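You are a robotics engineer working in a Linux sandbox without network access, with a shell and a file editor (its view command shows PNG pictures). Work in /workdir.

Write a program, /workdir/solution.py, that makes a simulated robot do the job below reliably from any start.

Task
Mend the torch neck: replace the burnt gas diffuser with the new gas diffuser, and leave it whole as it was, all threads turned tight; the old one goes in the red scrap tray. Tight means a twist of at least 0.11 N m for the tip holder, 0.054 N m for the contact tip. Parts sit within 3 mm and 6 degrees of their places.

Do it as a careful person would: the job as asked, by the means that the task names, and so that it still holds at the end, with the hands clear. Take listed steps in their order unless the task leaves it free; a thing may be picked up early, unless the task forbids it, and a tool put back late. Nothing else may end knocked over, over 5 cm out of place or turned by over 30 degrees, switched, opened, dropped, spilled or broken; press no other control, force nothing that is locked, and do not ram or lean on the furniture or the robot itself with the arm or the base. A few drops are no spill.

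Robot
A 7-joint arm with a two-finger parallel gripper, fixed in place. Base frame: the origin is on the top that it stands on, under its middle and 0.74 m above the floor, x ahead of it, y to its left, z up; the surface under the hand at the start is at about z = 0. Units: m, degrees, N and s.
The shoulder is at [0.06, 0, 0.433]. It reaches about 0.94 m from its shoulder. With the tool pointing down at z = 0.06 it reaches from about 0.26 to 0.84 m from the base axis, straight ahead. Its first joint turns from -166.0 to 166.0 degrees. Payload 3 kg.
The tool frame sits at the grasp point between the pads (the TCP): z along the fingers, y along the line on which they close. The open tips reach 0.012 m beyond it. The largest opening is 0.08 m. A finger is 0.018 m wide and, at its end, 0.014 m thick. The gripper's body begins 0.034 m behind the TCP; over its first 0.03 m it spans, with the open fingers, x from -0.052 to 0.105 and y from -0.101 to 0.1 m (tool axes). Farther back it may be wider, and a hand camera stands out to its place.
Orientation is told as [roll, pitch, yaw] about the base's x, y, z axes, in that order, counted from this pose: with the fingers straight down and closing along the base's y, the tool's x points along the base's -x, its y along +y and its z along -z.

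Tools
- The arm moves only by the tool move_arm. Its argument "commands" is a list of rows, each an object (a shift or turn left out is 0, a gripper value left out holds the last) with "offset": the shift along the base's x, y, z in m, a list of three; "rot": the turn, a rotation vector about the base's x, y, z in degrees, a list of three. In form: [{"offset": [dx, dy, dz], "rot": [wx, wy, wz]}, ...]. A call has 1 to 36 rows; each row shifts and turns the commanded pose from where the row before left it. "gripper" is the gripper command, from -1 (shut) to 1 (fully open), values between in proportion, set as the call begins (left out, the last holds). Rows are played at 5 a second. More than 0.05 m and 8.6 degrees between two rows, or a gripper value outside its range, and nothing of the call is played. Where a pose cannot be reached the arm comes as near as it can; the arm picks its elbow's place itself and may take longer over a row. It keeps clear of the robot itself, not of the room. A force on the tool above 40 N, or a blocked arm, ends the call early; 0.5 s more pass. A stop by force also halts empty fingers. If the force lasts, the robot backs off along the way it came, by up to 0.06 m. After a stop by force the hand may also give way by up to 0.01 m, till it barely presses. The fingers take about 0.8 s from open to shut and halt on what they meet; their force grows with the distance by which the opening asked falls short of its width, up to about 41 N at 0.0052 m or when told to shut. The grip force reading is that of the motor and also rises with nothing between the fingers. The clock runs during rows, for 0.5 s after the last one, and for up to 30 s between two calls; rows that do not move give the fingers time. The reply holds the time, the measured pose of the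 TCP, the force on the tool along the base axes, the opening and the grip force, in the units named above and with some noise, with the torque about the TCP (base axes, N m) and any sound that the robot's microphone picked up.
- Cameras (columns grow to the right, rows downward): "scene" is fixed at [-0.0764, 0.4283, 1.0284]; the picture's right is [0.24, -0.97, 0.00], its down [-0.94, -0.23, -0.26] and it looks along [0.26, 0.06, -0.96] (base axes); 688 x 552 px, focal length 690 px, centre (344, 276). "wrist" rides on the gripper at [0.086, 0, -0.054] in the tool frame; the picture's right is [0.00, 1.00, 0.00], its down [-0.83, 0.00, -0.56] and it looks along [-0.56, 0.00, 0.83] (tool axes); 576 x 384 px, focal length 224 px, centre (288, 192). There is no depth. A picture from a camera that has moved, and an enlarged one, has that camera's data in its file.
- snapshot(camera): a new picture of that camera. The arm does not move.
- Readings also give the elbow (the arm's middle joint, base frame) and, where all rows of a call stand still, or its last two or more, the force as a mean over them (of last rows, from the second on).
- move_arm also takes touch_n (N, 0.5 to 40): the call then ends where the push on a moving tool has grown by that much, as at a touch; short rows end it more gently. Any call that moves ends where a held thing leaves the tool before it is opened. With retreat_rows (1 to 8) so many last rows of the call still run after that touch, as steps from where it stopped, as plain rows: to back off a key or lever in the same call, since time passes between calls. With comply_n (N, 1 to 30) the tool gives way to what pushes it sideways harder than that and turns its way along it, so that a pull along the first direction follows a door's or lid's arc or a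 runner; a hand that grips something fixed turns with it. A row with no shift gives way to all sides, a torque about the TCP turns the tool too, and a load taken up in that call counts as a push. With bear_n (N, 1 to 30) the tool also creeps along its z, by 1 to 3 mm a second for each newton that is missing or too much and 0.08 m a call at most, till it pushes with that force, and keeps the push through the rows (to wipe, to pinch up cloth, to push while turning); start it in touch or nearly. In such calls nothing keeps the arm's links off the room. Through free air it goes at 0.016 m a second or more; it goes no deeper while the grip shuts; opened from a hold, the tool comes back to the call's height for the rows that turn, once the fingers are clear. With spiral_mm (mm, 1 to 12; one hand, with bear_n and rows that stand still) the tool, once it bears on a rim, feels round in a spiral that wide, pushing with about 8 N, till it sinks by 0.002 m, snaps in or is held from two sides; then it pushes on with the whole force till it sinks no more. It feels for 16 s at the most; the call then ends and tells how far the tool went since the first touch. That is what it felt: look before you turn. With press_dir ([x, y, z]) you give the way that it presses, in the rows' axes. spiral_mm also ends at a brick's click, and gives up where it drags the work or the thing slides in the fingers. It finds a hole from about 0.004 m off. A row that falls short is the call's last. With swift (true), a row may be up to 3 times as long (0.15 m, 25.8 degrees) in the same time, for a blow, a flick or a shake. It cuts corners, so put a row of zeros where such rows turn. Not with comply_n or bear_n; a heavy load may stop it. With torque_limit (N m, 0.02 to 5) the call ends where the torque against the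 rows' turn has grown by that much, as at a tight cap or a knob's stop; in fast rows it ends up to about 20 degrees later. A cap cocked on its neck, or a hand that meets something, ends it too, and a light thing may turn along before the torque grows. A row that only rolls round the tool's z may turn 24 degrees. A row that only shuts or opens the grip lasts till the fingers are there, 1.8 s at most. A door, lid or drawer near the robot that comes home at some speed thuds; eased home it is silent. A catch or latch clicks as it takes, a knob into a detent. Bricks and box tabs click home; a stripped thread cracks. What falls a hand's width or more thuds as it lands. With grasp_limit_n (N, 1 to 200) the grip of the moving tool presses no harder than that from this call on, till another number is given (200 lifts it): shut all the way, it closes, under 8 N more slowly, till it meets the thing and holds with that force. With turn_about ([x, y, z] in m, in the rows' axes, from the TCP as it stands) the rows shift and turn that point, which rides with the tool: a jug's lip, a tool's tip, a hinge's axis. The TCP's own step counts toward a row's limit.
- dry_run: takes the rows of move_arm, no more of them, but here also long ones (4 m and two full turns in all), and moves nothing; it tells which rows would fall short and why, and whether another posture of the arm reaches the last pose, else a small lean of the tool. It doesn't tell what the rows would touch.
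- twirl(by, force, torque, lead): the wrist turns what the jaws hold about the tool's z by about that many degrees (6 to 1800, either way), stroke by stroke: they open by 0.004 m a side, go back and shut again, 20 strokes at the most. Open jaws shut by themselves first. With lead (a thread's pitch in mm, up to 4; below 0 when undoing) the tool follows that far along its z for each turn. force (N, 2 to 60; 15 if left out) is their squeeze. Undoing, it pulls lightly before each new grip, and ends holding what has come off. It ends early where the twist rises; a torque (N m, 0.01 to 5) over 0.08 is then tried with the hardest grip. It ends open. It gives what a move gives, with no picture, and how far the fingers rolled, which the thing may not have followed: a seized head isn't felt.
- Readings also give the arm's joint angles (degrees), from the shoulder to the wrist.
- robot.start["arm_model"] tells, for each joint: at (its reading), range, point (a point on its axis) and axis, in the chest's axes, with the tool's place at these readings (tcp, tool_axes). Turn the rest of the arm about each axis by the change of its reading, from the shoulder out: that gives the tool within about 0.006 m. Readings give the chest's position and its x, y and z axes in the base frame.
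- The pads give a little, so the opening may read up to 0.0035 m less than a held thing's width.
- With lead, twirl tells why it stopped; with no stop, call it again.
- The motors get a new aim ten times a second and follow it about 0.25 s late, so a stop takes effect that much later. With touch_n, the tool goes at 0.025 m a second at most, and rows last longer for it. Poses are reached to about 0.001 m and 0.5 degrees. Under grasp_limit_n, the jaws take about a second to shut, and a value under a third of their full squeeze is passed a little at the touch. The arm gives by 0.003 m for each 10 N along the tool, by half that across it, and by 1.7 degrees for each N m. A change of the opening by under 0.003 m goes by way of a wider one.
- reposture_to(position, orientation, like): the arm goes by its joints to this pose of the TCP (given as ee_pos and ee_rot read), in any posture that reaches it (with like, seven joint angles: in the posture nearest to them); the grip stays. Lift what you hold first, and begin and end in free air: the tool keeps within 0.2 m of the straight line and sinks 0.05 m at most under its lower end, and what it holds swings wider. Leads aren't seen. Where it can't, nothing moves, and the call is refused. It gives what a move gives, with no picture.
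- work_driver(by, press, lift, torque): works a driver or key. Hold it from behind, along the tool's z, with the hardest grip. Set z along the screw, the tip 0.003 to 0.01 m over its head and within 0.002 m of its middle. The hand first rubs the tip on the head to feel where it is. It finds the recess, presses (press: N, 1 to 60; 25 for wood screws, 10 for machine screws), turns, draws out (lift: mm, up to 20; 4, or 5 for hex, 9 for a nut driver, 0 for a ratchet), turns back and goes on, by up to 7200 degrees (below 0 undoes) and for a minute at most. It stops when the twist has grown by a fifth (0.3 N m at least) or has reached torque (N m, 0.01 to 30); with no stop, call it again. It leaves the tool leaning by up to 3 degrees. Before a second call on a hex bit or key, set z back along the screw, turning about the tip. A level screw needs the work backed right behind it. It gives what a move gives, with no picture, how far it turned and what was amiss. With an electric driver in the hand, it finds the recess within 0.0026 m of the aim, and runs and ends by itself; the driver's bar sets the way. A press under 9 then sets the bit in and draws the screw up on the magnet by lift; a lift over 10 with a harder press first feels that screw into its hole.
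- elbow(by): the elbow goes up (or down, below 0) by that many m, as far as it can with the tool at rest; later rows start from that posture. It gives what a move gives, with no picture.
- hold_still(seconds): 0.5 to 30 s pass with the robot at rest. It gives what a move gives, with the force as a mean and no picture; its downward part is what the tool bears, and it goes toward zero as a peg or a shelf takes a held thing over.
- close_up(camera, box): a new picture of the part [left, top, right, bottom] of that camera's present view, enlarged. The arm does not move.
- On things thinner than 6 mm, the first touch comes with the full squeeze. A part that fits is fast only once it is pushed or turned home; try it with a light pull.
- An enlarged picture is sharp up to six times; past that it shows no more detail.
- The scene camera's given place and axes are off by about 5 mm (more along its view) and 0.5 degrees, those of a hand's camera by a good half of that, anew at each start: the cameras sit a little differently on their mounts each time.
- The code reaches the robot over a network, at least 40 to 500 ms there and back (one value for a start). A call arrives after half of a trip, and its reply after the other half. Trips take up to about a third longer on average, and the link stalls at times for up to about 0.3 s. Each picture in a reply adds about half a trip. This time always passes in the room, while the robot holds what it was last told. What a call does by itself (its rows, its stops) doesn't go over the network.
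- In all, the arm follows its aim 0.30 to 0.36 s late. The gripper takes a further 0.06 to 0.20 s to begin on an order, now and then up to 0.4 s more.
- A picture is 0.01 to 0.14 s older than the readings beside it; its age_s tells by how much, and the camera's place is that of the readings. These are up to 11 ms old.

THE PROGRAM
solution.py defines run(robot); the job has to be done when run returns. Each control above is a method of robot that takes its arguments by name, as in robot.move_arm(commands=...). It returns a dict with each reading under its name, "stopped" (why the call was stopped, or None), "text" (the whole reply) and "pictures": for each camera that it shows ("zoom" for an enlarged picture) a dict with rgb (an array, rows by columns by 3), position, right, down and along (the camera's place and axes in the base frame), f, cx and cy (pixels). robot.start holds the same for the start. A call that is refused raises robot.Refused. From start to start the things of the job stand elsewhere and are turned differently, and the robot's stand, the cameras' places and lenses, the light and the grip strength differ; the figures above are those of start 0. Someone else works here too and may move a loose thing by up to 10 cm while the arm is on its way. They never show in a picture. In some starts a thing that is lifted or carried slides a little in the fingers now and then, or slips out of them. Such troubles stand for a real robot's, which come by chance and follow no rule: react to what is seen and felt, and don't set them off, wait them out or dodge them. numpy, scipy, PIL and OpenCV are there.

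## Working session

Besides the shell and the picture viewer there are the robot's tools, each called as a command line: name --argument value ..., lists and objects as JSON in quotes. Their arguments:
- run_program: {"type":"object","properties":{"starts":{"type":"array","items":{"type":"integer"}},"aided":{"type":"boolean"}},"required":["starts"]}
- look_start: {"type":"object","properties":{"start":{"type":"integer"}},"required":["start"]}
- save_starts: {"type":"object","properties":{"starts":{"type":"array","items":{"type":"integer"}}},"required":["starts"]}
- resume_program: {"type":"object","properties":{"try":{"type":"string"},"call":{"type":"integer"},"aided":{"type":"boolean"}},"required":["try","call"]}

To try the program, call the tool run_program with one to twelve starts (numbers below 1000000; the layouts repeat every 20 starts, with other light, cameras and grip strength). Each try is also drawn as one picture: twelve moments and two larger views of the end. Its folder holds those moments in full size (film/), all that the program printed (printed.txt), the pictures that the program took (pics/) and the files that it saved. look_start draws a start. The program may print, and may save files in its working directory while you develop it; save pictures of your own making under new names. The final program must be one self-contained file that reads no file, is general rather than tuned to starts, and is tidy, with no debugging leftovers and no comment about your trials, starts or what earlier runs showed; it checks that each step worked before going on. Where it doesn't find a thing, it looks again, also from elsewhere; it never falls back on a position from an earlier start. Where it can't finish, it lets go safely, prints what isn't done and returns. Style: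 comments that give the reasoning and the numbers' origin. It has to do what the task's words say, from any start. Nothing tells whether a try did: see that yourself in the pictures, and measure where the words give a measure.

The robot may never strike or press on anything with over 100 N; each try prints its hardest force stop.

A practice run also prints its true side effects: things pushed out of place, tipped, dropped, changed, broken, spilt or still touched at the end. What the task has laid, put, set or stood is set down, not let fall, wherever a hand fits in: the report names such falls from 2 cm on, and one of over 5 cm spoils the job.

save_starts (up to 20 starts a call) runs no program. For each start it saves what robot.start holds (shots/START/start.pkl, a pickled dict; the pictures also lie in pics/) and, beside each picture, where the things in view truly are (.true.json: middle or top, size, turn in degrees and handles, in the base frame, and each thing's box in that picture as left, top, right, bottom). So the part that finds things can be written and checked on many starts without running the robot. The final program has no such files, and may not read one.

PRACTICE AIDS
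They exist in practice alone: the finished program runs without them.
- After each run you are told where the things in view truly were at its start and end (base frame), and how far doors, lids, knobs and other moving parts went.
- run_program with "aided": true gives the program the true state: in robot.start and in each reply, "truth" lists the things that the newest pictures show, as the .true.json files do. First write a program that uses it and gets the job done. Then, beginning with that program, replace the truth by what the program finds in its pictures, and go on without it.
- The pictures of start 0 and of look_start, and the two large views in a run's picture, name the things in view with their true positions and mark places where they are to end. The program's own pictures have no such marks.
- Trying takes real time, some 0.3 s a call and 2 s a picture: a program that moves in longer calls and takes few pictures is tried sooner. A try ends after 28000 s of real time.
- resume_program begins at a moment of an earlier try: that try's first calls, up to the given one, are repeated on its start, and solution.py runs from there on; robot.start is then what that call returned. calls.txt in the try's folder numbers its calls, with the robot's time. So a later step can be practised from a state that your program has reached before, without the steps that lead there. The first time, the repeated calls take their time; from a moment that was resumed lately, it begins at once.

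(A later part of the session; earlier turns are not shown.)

run_program --starts '[0,1,2]' --aided true

```text
start 0: the program ran to its end; ended at 121 s after 99 calls; force stops 1, the hardest at 41 N; side effects: none; picture: runs/021_start0/film.png
truly, at the start (base frame, m): new gas diffuser middle [0.211, 0.432, 0.022], turned -36.0 degrees; contact tip middle [0.19, 0.55, 0.161], turned -90.0 degrees; gas nozzle middle [0.19, 0.55, 0.133], turned -90.0 degrees; red scrap tray top [0.075, 0.715, 0.004], turned -106.0 degrees
truly, at the end (base frame, m): new gas diffuser middle [0.212, 0.432, 0.022], turned -36.0 degrees; spatter ring middle [0.19, 0.55, 0.121], turned -90.0 degrees; tip holder middle [0.19, 0.55, 0.138], turned -90.0 degrees; contact tip middle [0.19, 0.55, 0.161], turned -90.0 degrees; gas nozzle middle [0.039, 0.608, 0.014], turned -17.0 degrees; burnt gas diffuser middle [0.19, 0.55, 0.108], turned -90.0 degrees; red scrap tray top [0.075, 0.717, 0.004], turned -106.0 degrees; scrap tray middle [0.075, 0.717, 0.015], turned -106.0 degrees; leaflet middle [0.498, 0.609, 0.133], turned -70.0 degrees
676]
   gas nozzle t=28.1 inhand [-0.3  0.  24.9] tilt 1 w 0.0266 tcp [0.0508 0.6498 0.1209]
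  ! move_arm 29.8 [0.0525, 0.6553, 0.1009] 0.0268 stopped in row 4: the force on the tool passed its limit at 41 N (the readings are from after the stop); the commanded pose is now the measured one None []
   gas nozzle t=31.2 inhand [ 1.3 -1.1 21.9] tilt 4 w 0.0268 tcp [0.0524 0.6555 0.1009]
   MOVED gas nozzle [0.052, 0.654, 0.079] [0.039, 0.608, 0.014] 90 tcp [0.0525, 0.6553, 0.101] 33.4
   gas nozzle t=38.5 inhand [-0.2  0.1 57.2] tilt 90 w 0.0 tcp [0.039  0.6077 0.0712]
SLIP {'name': 'gas nozzle', 'centre': [0.039, 0.608, 0.014], 'size': [0.027, 0.027, 0.097], 'yaw': -17.0, 'tilt': 90, 'foot_top_z': [-0.004, 0.031]}
{'name': 'gas nozzle', 'centre': [0.039, 0.608, 0.014], 'size': [0.027, 0.027, 0.097], 'yaw': -17.0, 'tilt': 90, 'foot_top_z': [-0.004, 0.031]}
grasp Pose(p=array([0.211, 0.432, 0.028]), yaw=np.float64(90.0), pitch=0)
   new gas diffuser t=54.8 inhand [ 0.2 -0.2  5.9] tilt 0 w 0.0179 tcp [0.2108 0.4322 0.0279]
   new gas diffuser t=56.0 inhand [ 0.6 -0.   5.4] tilt 0 w 0.0179 tcp [0.21   0.4326 0.0774]
   new gas diffuser t=58.7 inhand [ 0.8 -0.4  5.7] tilt 0 w 0.0179 tcp [0.1896 0.5498 0.2297]
   new gas diffuser t=61.2 inhand [ 0.7 -0.3  6.1] tilt 0 w 0.0179 tcp [0.2107 0.4327 0.0781]
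   new gas diffuser t=67.3 inhand [ 0.6 -0.   5.9] tilt 0 w 0.0179 tcp [0.211  0.4326 0.0279]
grasp Pose(p=array([0.211, 0.432, 0.028]), yaw=np.float64(90.0), pitch=0)
   new gas diffuser t=79.1 inhand [ 0.3 -0.1  5.5] tilt 0 w 0.0182 tcp [0.2109 0.4323 0.0275]
   new gas diffuser t=80.3 inhand [0.3 0.6 5.6] tilt 0 w 0.0182 tcp [0.2106 0.4323 0.0776]
   new gas diffuser t=83.0 inhand [ 0.1 -0.1  5.7] tilt 0 w 0.0182 tcp [0.1889 0.5501 0.2297]
   new gas diffuser t=85.4 inhand [-0.2  0.5  5.5] tilt 0 w 0.0182 tcp [0.2115 0.4328 0.0775]
   new gas diffuser t=91.5 inhand [ 0.1 -0.1  5.7] tilt 0 w 0.0182 tcp [0.2119 0.4321 0.0277]
grasp Pose(p=array([0.212, 0.432, 0.028]), yaw=np.float64(90.0), pitch=0)
   new gas diffuser t=103.3 inhand [-0.4  0.1  4.6] tilt 0 w 0.0181 tcp [0.2121 0.4316 0.0266]
   new gas diffuser t=104.5 inhand [-0.2 -0.5  4.3] tilt 0 w 0.0181 tcp [0.2125 0.4308 0.0773]
   new gas diffuser t=107.2 inhand [-0.1 -0.3  5.1] tilt 0 w 0.0181 tcp [0.1897 0.5499 0.2301]
   new gas diffuser t=109.5 inhand [-0.7 -0.4  5. ] tilt 0 w 0.0181 tcp [0.2116 0.4313 0.077 ]
   new gas diffuser t=115.8 inhand [-0.3  0.1  5.1] tilt 0 w 0.0181 tcp [0.2121 0.4317 0.0271]

start 1: the program ran to its end; ended at 140 s after 110 calls; force stops 0; side effects: none; picture: runs/021_start1/film.png
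truly, at the start (base frame, m): new gas diffuser middle [0.34, 0.217, 0.008], turned -54.0 degrees; contact tip middle [0.24, 0.5, 0.161], turned -90.0 degrees; gas nozzle middle [0.24, 0.5, 0.133], turned -90.0 degrees; red scrap tray top [0.162, 0.722, 0.004], turned -75.0 degrees
truly, at the end (base frame, m): new gas diffuser middle [0.34, 0.217, 0.008], turned -2.0 degrees; spatter ring middle [0.24, 0.5, 0.121], turned -90.0 degrees; tip holder middle [0.24, 0.5, 0.138], turned -90.0 degrees; contact tip middle [0.24, 0.5, 0.161], turned -90.0 degrees; gas nozzle middle [0.1, 0.6, 0.049], turned -80.0 degrees; burnt gas diffuser middle [0.24, 0.5, 0.108], turned -90.0 degrees; red scrap tray top [0.162, 0.722, 0.004], turned -75.0 degrees; scrap tray middle [0.162, 0.722, 0.015], turned -75.0 degrees; leaflet middle [0.601, 0.631, 0.133], turned -97.0 degrees
   gas nozzle t=19.5 inhand [-0.6  0.  22.4] tilt 1 w 0.0266 tcp [0.2395 0.4986 0.1554]
  ! move_arm 21.9 [0.2402, 0.4987, 0.1762] 0.0266 None pop []
   gas nozzle t=23.6 inhand [-0.5  0.  23. ] tilt 1 w 0.0263 tcp [0.2396 0.5007 0.267 ]
   gas nozzle t=26.7 inhand [-1.1 -0.2 23. ] tilt 1 w 0.0263 tcp [0.101  0.5966 0.118 ]
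   gas nozzle t=33.5 inhand [-1.  -0.2 22.2] tilt 1 w 0.0263 tcp [0.101  0.5987 0.0712]
   gas nozzle t=40.4 inhand [-1.1 -0.1 24.5] tilt 0 w 0.0263 tcp [0.101  0.5985 0.0735]
   gas nozzle t=41.3 inhand [-0.6 -0.  24.3] tilt 0 w 0.0263 tcp [0.1025 0.5987 0.1163]
   gas nozzle t=44.4 inhand [-0.7 -0.4 25. ] tilt 0 w 0.0263 tcp [0.2402 0.499  0.277 ]
   gas nozzle t=47.3 inhand [-0.1 -0.5 24.5] tilt 0 w 0.0258 tcp [0.1007 0.6014 0.1175]
   gas nozzle t=52.8 inhand [-0.7  0.4 24.3] tilt 0 w 0.0258 tcp [0.0996 0.6004 0.0733]
grasp Pose(p=array([0.34 , 0.217, 0.014]), yaw=np.float64(30.0), pitch=0)
   new gas diffuser t=65.0 inhand [0.7 0.  5.9] tilt 0 w 0.0181 tcp [0.3406 0.2173 0.0139]
   new gas diffuser t=66.2 inhand [0.8 0.1 6.1] tilt 0 w 0.0181 tcp [0.3387 0.2183 0.0661]
   new gas diffuser t=69.8 inhand [ 0.2 -0.2  6. ] tilt 0 w 0.0181 tcp [0.2381 0.5003 0.229 ]
   new gas diffuser t=73.0 inhand [ 0.1 -0.3  5.8] tilt 0 w 0.0181 tcp [0.3399 0.2173 0.0648]
   new gas diffuser t=78.8 inhand [ 0.4 -0.6  6. ] tilt 0 w 0.0181 tcp [0.341  0.2167 0.014 ]
grasp Pose(p=array([0.341, 0.217, 0.014]), yaw=np.float64(30.0), pitch=0)
   new gas diffuser t=92.4 inhand [ 0.1 -0.1  5.5] tilt 0 w 0.0181 tcp [0.34   0.2181 0.0135]
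   new gas diffuser t=93.5 inhand [0.3 0.3 4.9] tilt 0 w 0.0181 tcp [0.3404 0.2169 0.0629]
   new gas diffuser t=97.1 inhand [-0.2 -0.3  5.6] tilt 0 w 0.0181 tcp [0.2407 0.4982 0.2306]
   new gas diffuser t=100.4 inhand [0.3 0.1 5.1] tilt 0 w 0.0179 tcp [0.3413 0.219  0.0631]
   new gas diffuser t=106.3 inhand [-0.1  0.2  5.4] tilt 0 w 0.0179 tcp [0.341  0.2168 0.0134]
grasp Pose(p=array([0.341, 0.217, 0.014]), yaw=np.float64(30.0), pitch=0)
   new gas diffuser t=118.9 inhand [1.5 0.4 5.9] tilt 0 w 0.0183 tcp [0.3415 0.2184 0.0139]
   new gas diffuser t=120.0 inhand [2.  0.1 6. ] tilt 0 w 0.0183 tcp [0.3388 0.2189 0.065 ]
   new gas diffuser t=123.6 inhand [0.8 0.2 5.8] tilt 0 w 0.0183 tcp [0.2398 0.4982 0.2308]
   new gas diffuser t=126.8 inhand [1.5 0.2 6.2] tilt 0 w 0.0183 tcp [0.3424 0.2196 0.0652]
   new gas diffuser t=134.0 inhand [ 1.7 -0.1  5.8] tilt 0 w 0.0183 tcp [0.3414 0.2179 0.0138]

start 2: the program ran to its end; ended at 147 s after 111 calls; force stops 0; side effects: none; picture: runs/021_start2/film.png
truly, at the start (base frame, m): new gas diffuser middle [0.817, 0.187, 0.022], turned -7.0 degrees; gas nozzle middle [0.55, 0.19, 0.133], turned 0.0 degrees; red scrap tray top [0.38, 0.278, 0.004], turned 39.0 degrees
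truly, at the end (base frame, m): new gas diffuser middle [0.743, 0.186, 0.022], turned -5.0 degrees; spatter ring middle [0.55, 0.19, 0.121], turned 0.0 degrees; tip holder middle [0.55, 0.19, 0.138], turned 0.0 degrees; contact tip middle [0.55, 0.19, 0.161], turned 0.0 degrees; gas nozzle middle [0.45, 0.049, 0.049], turned 0.0 degrees; burnt gas diffuser middle [0.55, 0.19, 0.108], turned 0.0 degrees; red scrap tray top [0.38, 0.278, 0.004], turned 39.0 degrees; scrap tray middle [0.38, 0.278, 0.015], turned 39.0 degrees; leaflet middle [0.558, 0.486, 0.133], turned 1.0 degrees
  0.5 25.2] tilt 1 w 0.0265 tcp [0.5506 0.1892 0.2672]
   gas nozzle t=29.2 inhand [ 0.9 -0.2 24.6] tilt 1 w 0.0265 tcp [0.4529 0.0508 0.1156]
   gas nozzle t=33.9 inhand [ 1.   0.4 24.5] tilt 0 w 0.0265 tcp [0.4517 0.0492 0.0735]
   gas nozzle t=41.1 inhand [-0.8  0.2 23.9] tilt 0 w 0.0264 tcp [0.4502 0.0491 0.0729]
   gas nozzle t=42.2 inhand [-0.5  0.1 24.7] tilt 0 w 0.0264 tcp [0.4495 0.0511 0.1117]
   gas nozzle t=45.2 inhand [-0.4  0.1 24.5] tilt 0 w 0.0264 tcp [0.5496 0.1921 0.2785]
   gas nozzle t=48.6 inhand [-0.8  0.6 24.2] tilt 0 w 0.0264 tcp [0.449  0.0498 0.1252]
   gas nozzle t=54.7 inhand [-0.5  0.5 24.1] tilt 0 w 0.0264 tcp [0.4494 0.0488 0.0731]
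grasp Pose(p=array([0.817 , 0.187 , 0.0292]), yaw=np.float64(180.0), pitch=12)
   new gas diffuser t=72.4 inhand [-2.8 -0.1  6.4] tilt 0 w 0.0178 tcp [0.8184 0.1869 0.0288]
   new gas diffuser t=73.7 inhand [-3.1 -0.5  6.4] tilt 0 w 0.0178 tcp [0.8177 0.1865 0.0769]
   new gas diffuser t=77.0 inhand [-2.9 -0.   6.1] tilt 0 w 0.0178 tcp [0.5496 0.189  0.2286]
   new gas diffuser t=79.8 inhand [-2.5  0.4  5.8] tilt 0 w 0.0178 tcp [0.8172 0.1864 0.0772]
   new gas diffuser t=86.5 inhand [-2.7  0.5  6.3] tilt 0 w 0.0178 tcp [0.8193 0.1865 0.0287]
grasp Pose(p=array([0.818 , 0.186 , 0.0292]), yaw=np.float64(180.0), pitch=12)
   MOVED new gas diffuser [0.818, 0.186, 0.022] [0.744, 0.186, 0.022] 0 tcp [0.8191, 0.1881, 0.0808] 95.5
grasp Pose(p=array([0.744, 0.186, 0.028]), yaw=np.float64(180.0), pitch=0)
   new gas diffuser t=101.5 inhand [-0.9 -0.2  7.3] tilt 0 w 0.0179 tcp [0.7449 0.1858 0.0293]
   new gas diffuser t=102.9 inhand [-0.4  0.1  7. ] tilt 0 w 0.0179 tcp [0.7454 0.1861 0.079 ]
   new gas diffuser t=106.0 inhand [-1.1 -0.   7.3] tilt 0 w 0.0179 tcp [0.5481 0.19   0.2273]
   new gas diffuser t=108.6 inhand [-0.4 -0.3  6.9] tilt 0 w 0.0179 tcp [0.7454 0.1857 0.0779]
   new gas diffuser t=114.0 inhand [-1.3 -0.4  7.1] tilt 0 w 0.0179 tcp [0.7453 0.1856 0.0291]
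grasp Pose(p=array([0.744, 0.186, 0.028]), yaw=np.float64(180.0), pitch=0)
   new gas diffuser t=126.3 inhand [-1.5 -0.3  6.9] tilt 0 w 0.018 tcp [0.7455 0.1867 0.0289]
   new gas diffuser t=127.5 inhand [-1.2  0.3  6.7] tilt 0 w 0.018 tcp [0.7452 0.1853 0.0787]
   new gas diffuser t=130.8 inhand [-1.4 -0.3  6.9] tilt 0 w 0.018 tcp [0.5514 0.1907 0.2279]
   new gas diffuser t=133.3 inhand [-1.6  0.2  6.8] tilt 0 w 0.018 tcp [0.7426 0.1852 0.0778]
   new gas diffuser t=141.6 inhand [-1.2 -0.1  6.6] tilt 0 w 0.018 tcp [0.7442 0.1859 0.0286]
```

```bash
cd /workdir; ls runs | tail -3
```

```text
021_start0
021_start1
021_start2
```

```bash
cd /workdir && ls work work/src runs && wc -l work/src/*
```

```text
runs:
002_start1
003_start7
004_start7
005_start7
006_start7
007_start7
008_start7
009_start7
010_start7
011_start7
012_start7
013_start7
014_start7
015_start7
016_start7
017_start7
018_start7
019_start7
020_start7
021_start0
021_start1
021_start2

work:
a.png
base.py
e1.py
e2.py
geo.py
m0.png
m1.png
m2.png
m3.png
m4.png
mont.py
src

work/src:
a_head.py
c_arm.py
d_room.py
z_survey.py
   49 work/src/a_head.py
  161 work/src/c_arm.py
   92 work/src/d_room.py
   89 work/src/z_survey.py
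  391 total
```

```bash
cd /workdir && cat work/src/a_head.py work/src/c_arm.py
```

```text
"""Mend a torch neck: swap its burnt gas diffuser for the new one."""
from collections import namedtuple

import cv2
import numpy as np
from scipy.optimize import least_squares, minimize
from scipy.spatial import ConvexHull
from scipy.spatial.transform import Rotation

UP = np.array([0.0, 0.0, 1.0])


class Trouble(Exception):
    """A step did not work; the caller may look again and retry."""


class Slipped(Trouble):
    """The part has left the fingers."""


def heading(degrees):
    """The level unit vector at this angle from the base's x."""
    return np.array([np.cos(np.radians(degrees)), np.sin(np.radians(degrees)), 0.0])


def bearing(vector):
    return float(np.degrees(np.arctan2(vector[1], vector[0])))


def wrap(degrees):
    return (degrees + 180.0) % 360.0 - 180.0


def unit(vector):
    return vector / np.linalg.norm(vector, axis=-1, keepdims=True)


def at_height(point, z):
    return np.array([point[0], point[1], z], float)


def spin(degrees):
    return Rotation.from_euler('z', degrees, degrees=True).as_matrix()


def box(xs, ys, zs):
    return np.array([(x, y, z) for x in xs for y in ys for z in zs], float)


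# ---------------------------------------------------------------- the arm

SHOULDER = np.array([0.06, 0.0, 0.433])
TOOL_DOWN = np.diag([-1.0, 1.0, -1.0])
# From the arm's model: the wrist's centre lies 0.207 m behind the TCP and 0.088 m aside; upper arm and forearm
# are 0.327 and 0.393 m long. The elbow's stops leave 0.20 to 0.72 m between shoulder and wrist; keep inside that.
WRIST_BACK, WRIST_ASIDE, UPPER_ARM, FOREARM = 0.207, 0.088, 0.327, 0.393
WRIST_NEAREST, WRIST_FARTHEST = 0.235, 0.690
# The last joint reads about (bearing of the TCP - yaw) and runs from -209 to 119 degrees: so yaw - bearing may
# lie in this range, with a reserve for the elbow's swing.
YAW_RANGE = (-100.0, 190.0)
FINGER_REACH = 0.012


class Pose(namedtuple('Pose', 'p yaw pitch')):
    """A place of the TCP with a yaw that counts whole turns, and a lean about the jaws' closing line."""

    @property
    def axes(self):
        return Rotation.from_euler('yz', [self.pitch, self.yaw], degrees=True).as_matrix() @ TOOL_DOWN

    def moved(self, shift):
        return self._replace(p=self.p + shift)

    def towards(self, other, share):
        return Pose(*(a + (b - a) * share for a, b in zip(self, other)))


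def arm_points(pose):
    """Wrist centre and elbow for this pose, with the elbow upright."""
    along = pose.axes[:, 2]
    flange = pose.p - WRIST_BACK * along
    out = flange - SHOULDER
    wrist = flange - WRIST_ASIDE * unit(out - (out @ along) * along)
    span = np.linalg.norm(wrist - SHOULDER)
    line = (wrist - SHOULDER) / span
    run = (span ** 2 + UPPER_ARM ** 2 - FOREARM ** 2) / (2 * span)
    rise = np.sqrt(max(UPPER_ARM ** 2 - run ** 2, 0.0))
    return wrist, SHOULDER + run * line + rise * unit(UP - line[2] * line)


def overreach(pose):
    """How far the wrist lies beyond (+) or short of (-) its comfortable range."""
    span = np.linalg.norm(arm_points(pose)[0] - SHOULDER)
    return span - np.clip(span, WRIST_NEAREST, WRIST_FARTHEST)


def within_reach(pose):
    """The pose, shifted to or from the base as far as the reach needs."""
    outward = heading(bearing(pose.p - SHOULDER))
    for _ in range(8):
        excess = overreach(pose)
        if abs(excess) < 0.0005:
            break
        pose = pose.moved(-excess * outward)
    return pose


def yaws_like(yaw, point, period=360.0):
    """All yaws, equal to this one but for whole periods, that the last joint allows at that point."""
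    low, high = bearing(point - SHOULDER) + np.array(YAW_RANGE)
    return np.arange(low + (yaw - low) % period, high, period)


class Arm:
    """Moves the tool and keeps account of the commanded pose, which the robot does not tell."""

    def __init__(self, robot):
        self.robot = robot
        self.reply = robot.start
        self.holding = False
        turn = bearing(np.array(self.reply['ee_pos']) - SHOULDER) - self.reply['joint angles'][6]
        self.aim = Pose(None, turn, 0.0)
        self.take_over()

    @property
    def axes(self):
        return Rotation.from_euler('xyz', self.reply['ee_rot'], degrees=True).as_matrix() @ TOOL_DOWN

    @property
    def p(self):
        return np.array(self.reply['ee_pos'], float)

    @property
    def width(self):
        return self.reply['grip_width']

    @property
    def force(self):
        return np.array(self.reply.get('mean force', self.reply['force']), float)

    def take_over(self, yaw=None):
        """After a call that ended early, the commanded pose is where the tool is."""
        yaw = self.aim.yaw if yaw is None else yaw
        _, pitch, seen = self.reply['ee_rot']
        self.aim = Pose(self.p, yaw + wrap(seen - yaw), pitch)
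        self.aim_axes = self.axes
        self.arrivals = 1

    def rows(self, poses):
        rows, p, axes = [], self.aim.p, self.aim_axes
        for pose in poses:
            turn = Rotation.from_matrix(pose.axes @ axes.T).as_rotvec(degrees=True)
            rows.append({'offset': (pose.p - p).tolist(), 'rot': turn.tolist()})
            p, axes = pose.p, pose.axes
        return rows

    def line(self, start, end, step=0.04, turn=8.0):
        """The poses of a straight move, one a row; a row may shift 0.05 m and turn 8.6 degrees at the most."""
        angle = np.hypot(end.yaw - start.yaw, end.pitch - start.pitch)
        count = int(np.ceil(max(np.linalg.norm(end.p - start.p) / step, angle / turn, 1)))
        return [start.towards(end, (i + 1) / count) for i in range(count)]

    def play(self, poses, **options):
        """Plays the poses and tells whether the move ran to its end."""
        for first in range(0, len(poses), 36):
            batch = poses[first:first + 36]
            joint = self.reply['joint angles'][6]
            self.reply = self.robot.move_arm(commands=self.rows(batch), **options)
            cut_short = bool(self.reply['stopped']) or 'out of reach' in self.reply['text']
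            if cut_short:
                self.take_over(self.aim.yaw + joint - self.reply['joint angles'][6])
            else:
                self.aim, self.aim_axes = batch[-1], batch[-1].axes
            # The thinnest thing gripped is 0.011 m wide, so jaws under 0.006 m are empty.
            if self.holding and (self.width < 0.006 or 'left the' in (self.reply['stopped'] or '')):
                self.holding = False
                raise Slipped('the part slipped out of the fingers')
            if cut_short:
                return False
        return True

    def go(self, pose, step=0.04, turn=8.0, rest=0, **options):
        return self.play(self.line(self.aim, pose, step, turn) + [pose] * rest, **options)

    def shift(self, dz, **options):
        return self.go(self.aim.moved(dz * UP), **options)

    def settle_account(self):
        """In free air the tool rests within some 0.5 mm of its command, on either side: the mean of these
        misses is the error of the account."""
        self.arrivals += 1
        self.aim = self.aim.moved((self.p - self.aim.p) / min(self.arrivals, 10))

    def open(self, width):
        self.holding = False
        self.play([self.aim], gripper=float(np.clip(width / 0.04 - 1, -1, 1)))

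    def shut(self):
        self.play([self.aim], gripper=-1.0)
        return self.width

    def can_play(self, poses):
        """Asks the robot whether a path is within its joints' range and clear of its own body."""
        picked = [poses[i] for i in np.unique(np.linspace(0, len(poses) - 1, 30).round().astype(int))]
        try:
            return 'fall short' not in self.robot.dry_run(commands=self.rows(picked))['text']
        except self.robot.Refused:
            return False
```

```bash
cd /workdir && cat work/src/d_room.py work/src/z_survey.py; cat work/geo.py work/mont.py
```

```text
# ---------------------------------------------------------------- keeping clear

class Solid:
    """A convex obstacle."""

    def __init__(self, corners):
        self.planes = np.unique(ConvexHull(corners).equations.round(6), axis=0)

    def distance(self, points):
        """Distance outside the solid; at its edges it comes out somewhat too small, which is the safe side."""
        return (points @ self.planes[:, :3].T + self.planes[:, 3]).max(axis=-1)


def placed(corners, origin, yaw):
    return corners @ spin(yaw).T + at_height(origin, 0.0)


# The robot's pedestal with its foot and its post, as measured in the scene pictures.
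PEDESTAL = [Solid(box((-0.18, 0.155), (-0.135, 0.225), (0.0, 0.1))),
            Solid(box((-0.1, 0.14), (-0.1, 0.1), (0.1, 0.5))),
            Solid(box((-0.19, -0.11), (0.14, 0.22), (0.1, 1.2)))]


def grid(xs, ys, zs, step=0.014):
    """Points that fill a box."""
    return box(*(np.linspace(a, b, int(np.ceil(abs(b - a) / step)) + 1) for a, b in (xs, ys, zs)))


# The hand in tool axes, from the robot's description: the palm, the camera on its arm, and the wrist behind.
HAND = np.vstack([grid((-0.052, 0.035), (-0.101, 0.101), (-0.034, -0.034)),
                  grid((-0.052, 0.035), (-0.101, 0.101), (-0.065, -0.1), 0.035),
                  grid((0.035, 0.11), (-0.022, 0.022), (-0.034, -0.076)),
                  grid((-0.06, 0.06), (-0.06, 0.06), (-0.13, -0.25), 0.04)])


def finger_points(opening):
    """The fingers in tool axes: 0.018 m wide, 0.014 m thick at their ends and twice that at the palm."""
    inner = opening / 2
    finger = np.vstack([grid((-0.009, 0.009), (inner, inner + 0.014), (FINGER_REACH, -0.008), 0.009),
                        grid((-0.011, 0.011), (inner + 0.004, inner + 0.022), (-0.02, -0.02), 0.009),
                        grid((-0.011, 0.011), (inner + 0.008, inner + 0.028), (-0.03, -0.03), 0.009)])
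    return np.vstack([finger, finger * [1, -1, 1]])


def forearm_points(pose):
    """The underside of wrist and forearm: 0.06 m thick about their axis, and bulging to 0.11 m at the sides."""
    wrist, elbow = arm_points(pose)
    side = heading(bearing(wrist - SHOULDER) + 90)
    return np.array([wrist + (elbow - wrist) * share + side * aside - UP * (0.06 if abs(aside) < 0.1 else 0.03)
                     for share in np.arange(-0.15, 0.6, 0.05) for aside in np.linspace(-0.11, 0.11, 9)])


def gap(points, solids):
    return min((solid.distance(points).min() for solid in solids), default=1.0)


def hand_gap(pose, solids):
    """The least distance of palm, camera and forearm from the bench and the solids."""
    hand = HAND @ pose.axes.T + pose.p
    return min(hand[:, 2].min(), gap(hand, solids + PEDESTAL), gap(forearm_points(pose), solids))


def finger_gap(pose, opening, solids):
    return gap(finger_points(opening) @ pose.axes.T + pose.p, solids + PEDESTAL)


def route(arm, goal, solids, load):
    """Up, across and down to the goal, at the lowest height where hand and load (points in tool axes) stay
    0.015 m clear, or as clear as they are at the path's ends."""
    def clearance(pose):
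        ends = np.vstack([finger_points(arm.width), load]) @ pose.axes.T + pose.p
        return min(hand_gap(pose, solids), ends[:, 2].min(), gap(ends, solids + PEDESTAL))

    start = arm.aim
    wanted = min(0.015, clearance(start), clearance(goal)) - 0.001
    for height in np.arange(min(start.p[2], goal.p[2]), 0.5, 0.02):
        corners = [start] + [end._replace(p=at_height(end.p, max(height, end.p[2]))) for end in (start, goal)]
        corners = [a for a, b in zip(corners, [None] + corners) if b is None or differ(a, b)]
        corners += [goal] * differ(corners[-1], goal)
        legs = list(zip(corners, corners[1:]))
        if all(clearance(within_reach(pose)) >= wanted for a, b in legs for pose in arm.line(a, b, 0.02)):
            path = [start]
            for pose in [within_reach(pose) for a, b in legs for pose in arm.line(a, b)][:-1] + [goal]:
                path += arm.line(path[-1], pose, 0.048, 8.2)
            return path[1:]
    return None


def differ(a, b):
    return bool(np.linalg.norm(a.p - b.p) > 1e-5 or abs(a.yaw - b.yaw) + abs(a.pitch - b.pitch) > 1e-3)


import json
np.set_printoptions(precision=4,suppress=True,linewidth=200)
LOG=[]
class Spy:
    def __init__(s,r): s._r=r; s.start=r.start; s.Refused=r.Refused; s.T={}; s.note(r.start); s.tag=''; s.last=r.start
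    def note(s,r):
        for t in r.get('truth',[]):
            o=s.T.get(t['name']); k='centre' if 'centre' in t else 'top'
            if o and np.linalg.norm(np.subtract(o[k],t[k]))>.008 and np.linalg.norm(np.subtract(t[k],s.last['ee_pos']))>.07: print('   MOVED',t['name'],o[k],t[k],t['tilt'] if 'tilt' in t else '','tcp',s.last['ee_pos'],s.last['time_s'])
            s.T[t['name']]=t
    def __getattr__(s,n):
        def f(**k):
            r=getattr(s._r,n)(**k)
            if 'ee_pos' in r: s.last=r
            s.note(r)
            if r['stopped'] or 'out of reach' in r['text'] or 'heard' in r or 'would fall' in r['text']: print('  !',n,r.get('time_s'),r.get('ee_pos'),r.get('grip_width'),r['stopped'],r.get('heard'),[l for l in r['text'].split('\n') if 'short' in l])
            if r.get('pictures'):
                LOG.append(dict(tag=s.tag,kind=n,p=s.last['ee_pos'],rot=s.last['ee_rot'],w=s.last['grip_width'],truth=list(s.T.values()))); json.dump(LOG,open('log.json','w'))
            return r
        return f
def zoom(robot,c,P,half):
    d=np.array(P)-c['position']; z=d@c['along']
    u=c['cx']+c['f']*(d@c['right'])/z; v=c['cy']+c['f']*(d@c['down'])/z; h=half*c['f']/z
    return robot.close_up(camera='wrist',box=[int(max(0,u-h)),int(max(0,v-h)),int(min(576,u+h)),int(min(384,v+h))])
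def run(robot):
    robot=Spy(robot); a=Arm(robot); TT=robot.T
    def look(tag,P=None,half=.04):
        robot.tag=tag; c=robot.snapshot(camera='wrist')['pictures']['wrist']
        if P is not None: zoom(robot,c,P,half)
    T=at_height(TT['gas nozzle']['centre'],0); u=TT['gas nozzle']['yaw']+180; U=heading(u); V=heading(u+90)
    fixed=[Solid(placed(box((-.04,.14),(-.044,.044),(0,.055)),T,u)),Solid(placed(box((-.014,.014),(-.014,.014),(0,.181)),T,u)),
           Solid(placed(box((-.383,-.093),(-.035,.035),(0,.014)),T,u)),Solid(placed(box((-.2,.3),(-.42,-.2),(0,.265)),T,u))]
    def travel(goal,load=np.zeros((1,3)),extra=[]):
        path=route(a,goal,fixed+extra,load)
        if not a.play(path+[goal]): raise Trouble('travel')
        a.settle_account()
    az=bearing(T-SHOULDER)
    y=min(yaws_like(u+90,T,180),key=lambda y:abs(y-az))
    # survey views
    travel(Pose(T+U*0+UP*.40,y,34.)); look('survey'); robot.snapshot(camera='scene')
    for yy in (az+45,az+135,az-45):
        travel(Pose(T+UP*.225,yy,0.)); look('nozzle',T+UP*.15,.05)
    a.go(Pose(T+UP*.157,a.aim.yaw,0.),step=.02,rest=1); a.shut(); a.holding=True
    def off(name):
        t=TT[name]; print(f"   {name} t={a.reply['time_s']} inhand",(a.axes.T@(np.array(t['centre'])-a.p)*1000).round(1),'tilt',t['tilt'],'w',a.width,'tcp',a.p)
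    def setdown(z):
        a.go(a.aim._replace(p=at_height(a.aim.p,z+.004)),step=.02,rest=1)
        for i in range(7):
            a.shift(-.002,rest=2)
            if a.force[2]>2: break
    spots=[within_reach(Pose(T+V*.14+U*k+UP*.02,0,0)).p for k in (.1,-.06)]
    spots=[at_height(s if np.linalg.norm(s[:2]-SHOULDER[:2])>.36 else T+V*.14+U*.05*np.sign(U@(T-SHOULDER)),0) for s in spots]
    name='gas nozzle'
    try:
        off(name); look('held nozzle',a.p-UP*.02,.06)
        a.shift(.02,step=.003); a.shift(.09,step=.02); off(name)
        load=grid((-.014,.014),(-.014,.014),(0,.074))
        for k in range(2):
            travel(Pose(spots[0]+UP*.12,a.aim.yaw,0.),load); off(name); setdown(.073); off(name); a.open(.05); a.shift(.06)
            look('nozzle stands',spots[0]+UP*.05,.07)
            if k==1: break
            c=np.array(TT[name]['centre']); a.go(Pose(at_height(c,.073),a.aim.yaw,0.),step=.02,rest=1); a.shut(); a.holding=True; off(name)
            a.shift(.04); off(name); travel(Pose(T+UP*.28,a.aim.yaw,0.),load); off(name); look('held nozzle',a.p-UP*.02,.06)
    except Slipped as e:
        print('SLIP',TT[name]); robot.hold_still(seconds=2); robot.tag='slipped'; robot.snapshot(camera='scene'); look('slipped'); print(TT[name]); a.open(.05); a.shift(.03)
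    name='new gas diffuser'
    c=np.array(TT['gas nozzle']['centre']); fixed.append(Solid(placed(box((-.014,.014),(-.014,.014),(0,.097)),c,0)))
    travel(Pose(T+UP*.23,a.aim.yaw,0.)); look('stack',T+UP*.15,.05)
    try:
      for k in range(3):
        robot.snapshot(camera='scene')
        for again in range(2):
            c=np.array(TT[name]['centre']); best=None
            for pitch in (0,12,-12,22,-22):
                for yy in sorted(yaws_like(0,c,15),key=lambda y:abs(y-a.aim.yaw)):
                    g=Pose(c+UP*(.006+abs(pitch)*.0001),yy,pitch)
                    if overreach(g)==0 and overreach(g.moved(UP*.05))==0 and hand_gap(g,fixed)>.008:
                        path=route(a,g.moved(UP*.05),fixed,np.zeros((1,3)))
                        if path and a.can_play(path+[g]): best=g; break
                if best: break
            print('grasp',best)
            travel(best.moved(UP*.05)); look('new',c,.04)
            if np.linalg.norm(c-TT[name]['centre'])<.003: break
        a.go(best,step=.02,rest=1); a.shut(); a.holding=True; off(name); a.shift(.05); off(name); look('held new',a.p,.03)
        travel(Pose(T+UP*.23,a.aim.yaw,a.aim.pitch)); off(name)
        travel(best.moved(UP*.05)); off(name); look('held new',a.p,.03); setdown(best.p[2]); off(name); a.open(.045); a.shift(.05)
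        travel(Pose(T+UP*.23,a.aim.yaw,0.))
    except Slipped as e:
        print('SLIP',TT[name]); robot.hold_still(seconds=2); robot.tag='slipped'; robot.snapshot(camera='scene'); look('slipped'); print(TT[name]); a.open(.05)
import numpy as np, json, cv2
np.set_printoptions(precision=4,suppress=True,linewidth=200)
def load(f):
    c=json.load(open(f.replace('.png','.json'))); 
    for k in ('position','right','down','along'): c[k]=np.array(c[k])
    c['rgb']=cv2.imread(f)[:,:,::-1].copy(); return c
def onz(c,u,v,z):
    d=c['along']+c['right']*(u-c['cx'])/c['f']+c['down']*(v-c['cy'])/c['f']
    return c['position']+d*(z-c['position'][2])/d[2]
def ortho(c,x0,x1,y0,y1,z,res):
    X,Y=np.meshgrid(np.arange(x0,x1,res),np.arange(y1,y0,-res))
    P=np.stack([X,Y,np.full_like(X,z)],-1)-c['position']
    d=P@c['along']; u=c['cx']+c['f']*(P@c['right'])/d-.5; v=c['cy']+c['f']*(P@c['down'])/d-.5
    return cv2.remap(c['rgb'],u.astype('f4'),v.astype('f4'),cv2.INTER_LINEAR)
import sys
from PIL import Image
out=sys.argv[1]; cols=int(sys.argv[2]); sc=float(sys.argv[3]); fs=sys.argv[4:]
ims=[Image.open(f).convert('RGB') for f in fs]
ims=[i.resize((int(i.width*sc),int(i.height*sc)),Image.LANCZOS) for i in ims]
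w=max(i.width for i in ims);h=max(i.height for i in ims)
M=Image.new('RGB',(w*cols,h*((len(ims)+cols-1)//cols)))
for k,i in enumerate(ims): M.paste(i,((k%cols)*w,(k//cols)*h))
M.save(out)
```

View /workdir/start0/pics/000_scene.png

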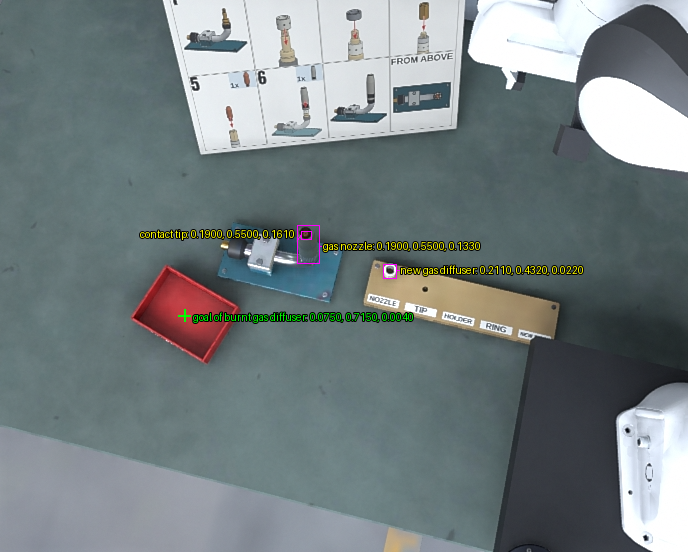

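```bash
cd /workdir && ls runs/021_start0/pics runs/021_start0 shots/0 shots/0/pics && cat shots/0/pics/000_scene.true.json | head -c 3000; python work/mont.py work/a.png 5 0.55 shots/{0..19}/pics/000_scene.png
```

```text
runs/021_start0:
calls.txt
film
film.png
log.json
pics
printed.txt
solution.py

runs/021_start0/pics:
000_scene.json
000_scene.png
000_wrist.json
000_wrist.png
002_wrist.json
002_wrist.png
003_scene.json
003_scene.png
005_wrist.json
005_wrist.png
006_zoom.json
006_zoom.png
009_wrist.json
009_wrist.png
010_zoom.json
010_zoom.png
013_wrist.json
013_wrist.png
014_zoom.json
014_zoom.png
017_wrist.json
017_wrist.png
018_zoom.json
018_zoom.png
028_wrist.json
028_wrist.png
029_zoom.json
029_zoom.png
036_scene.json
036_scene.png
037_wrist.json
037_wrist.png
042_wrist.json
042_wrist.png
043_zoom.json
043_zoom.png
044_scene.json
044_scene.png
047_wrist.json
047_wrist.png
048_zoom.json
048_zoom.png
053_wrist.json
053_wrist.png
054_zoom.json
054_zoom.png
058_wrist.json
058_wrist.png
059_zoom.json
059_zoom.png
069_scene.json
069_scene.png
072_wrist.json
072_wrist.png
073_zoom.json
073_zoom.png
078_wrist.json
078_wrist.png
079_zoom.json
079_zoom.png
083_wrist.json
083_wrist.png
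084_zoom.json
084_zoom.png
094_scene.json
094_scene.png
097_wrist.json
097_wrist.png
098_zoom.json
098_zoom.png
103_wrist.json
103_wrist.png
104_zoom.json
104_zoom.png
108_wrist.json
108_wrist.png
109_zoom.json
109_zoom.png

shots/0:
pics
start.pkl

shots/0/pics:
000_scene.json
000_scene.png
000_scene.true.json
000_wrist.json
000_wrist.png
000_wrist.true.json
{"time_s": 0.0, "things": [{"name": "new gas diffuser", "centre": [0.211, 0.432, 0.022], "size": [0.019, 0.019, 0.016], "yaw": -36.0, "tilt": 0, "foot_top_z": [0.014, 0.03], "box": [383, 264, 396, 278]}, {"name": "contact tip", "centre": [0.19, 0.55, 0.161], "size": [0.012, 0.012, 0.037], "yaw": -90.0, "tilt": 0, "foot_top_z": [0.142, 0.179], "box": [301, 231, 311, 239]}, {"name": "gas nozzle", "centre": [0.19, 0.55, 0.133], "size": [0.027, 0.027, 0.097], "yaw": -90.0, "tilt": 0, "foot_top_z": [0.084, 0.181], "box": [297, 225, 319, 263]}, {"name": "red scrap tray", "top": [0.075, 0.715, 0.004], "size": [0.12, 0.086], "yaw": -106.0}]}
```

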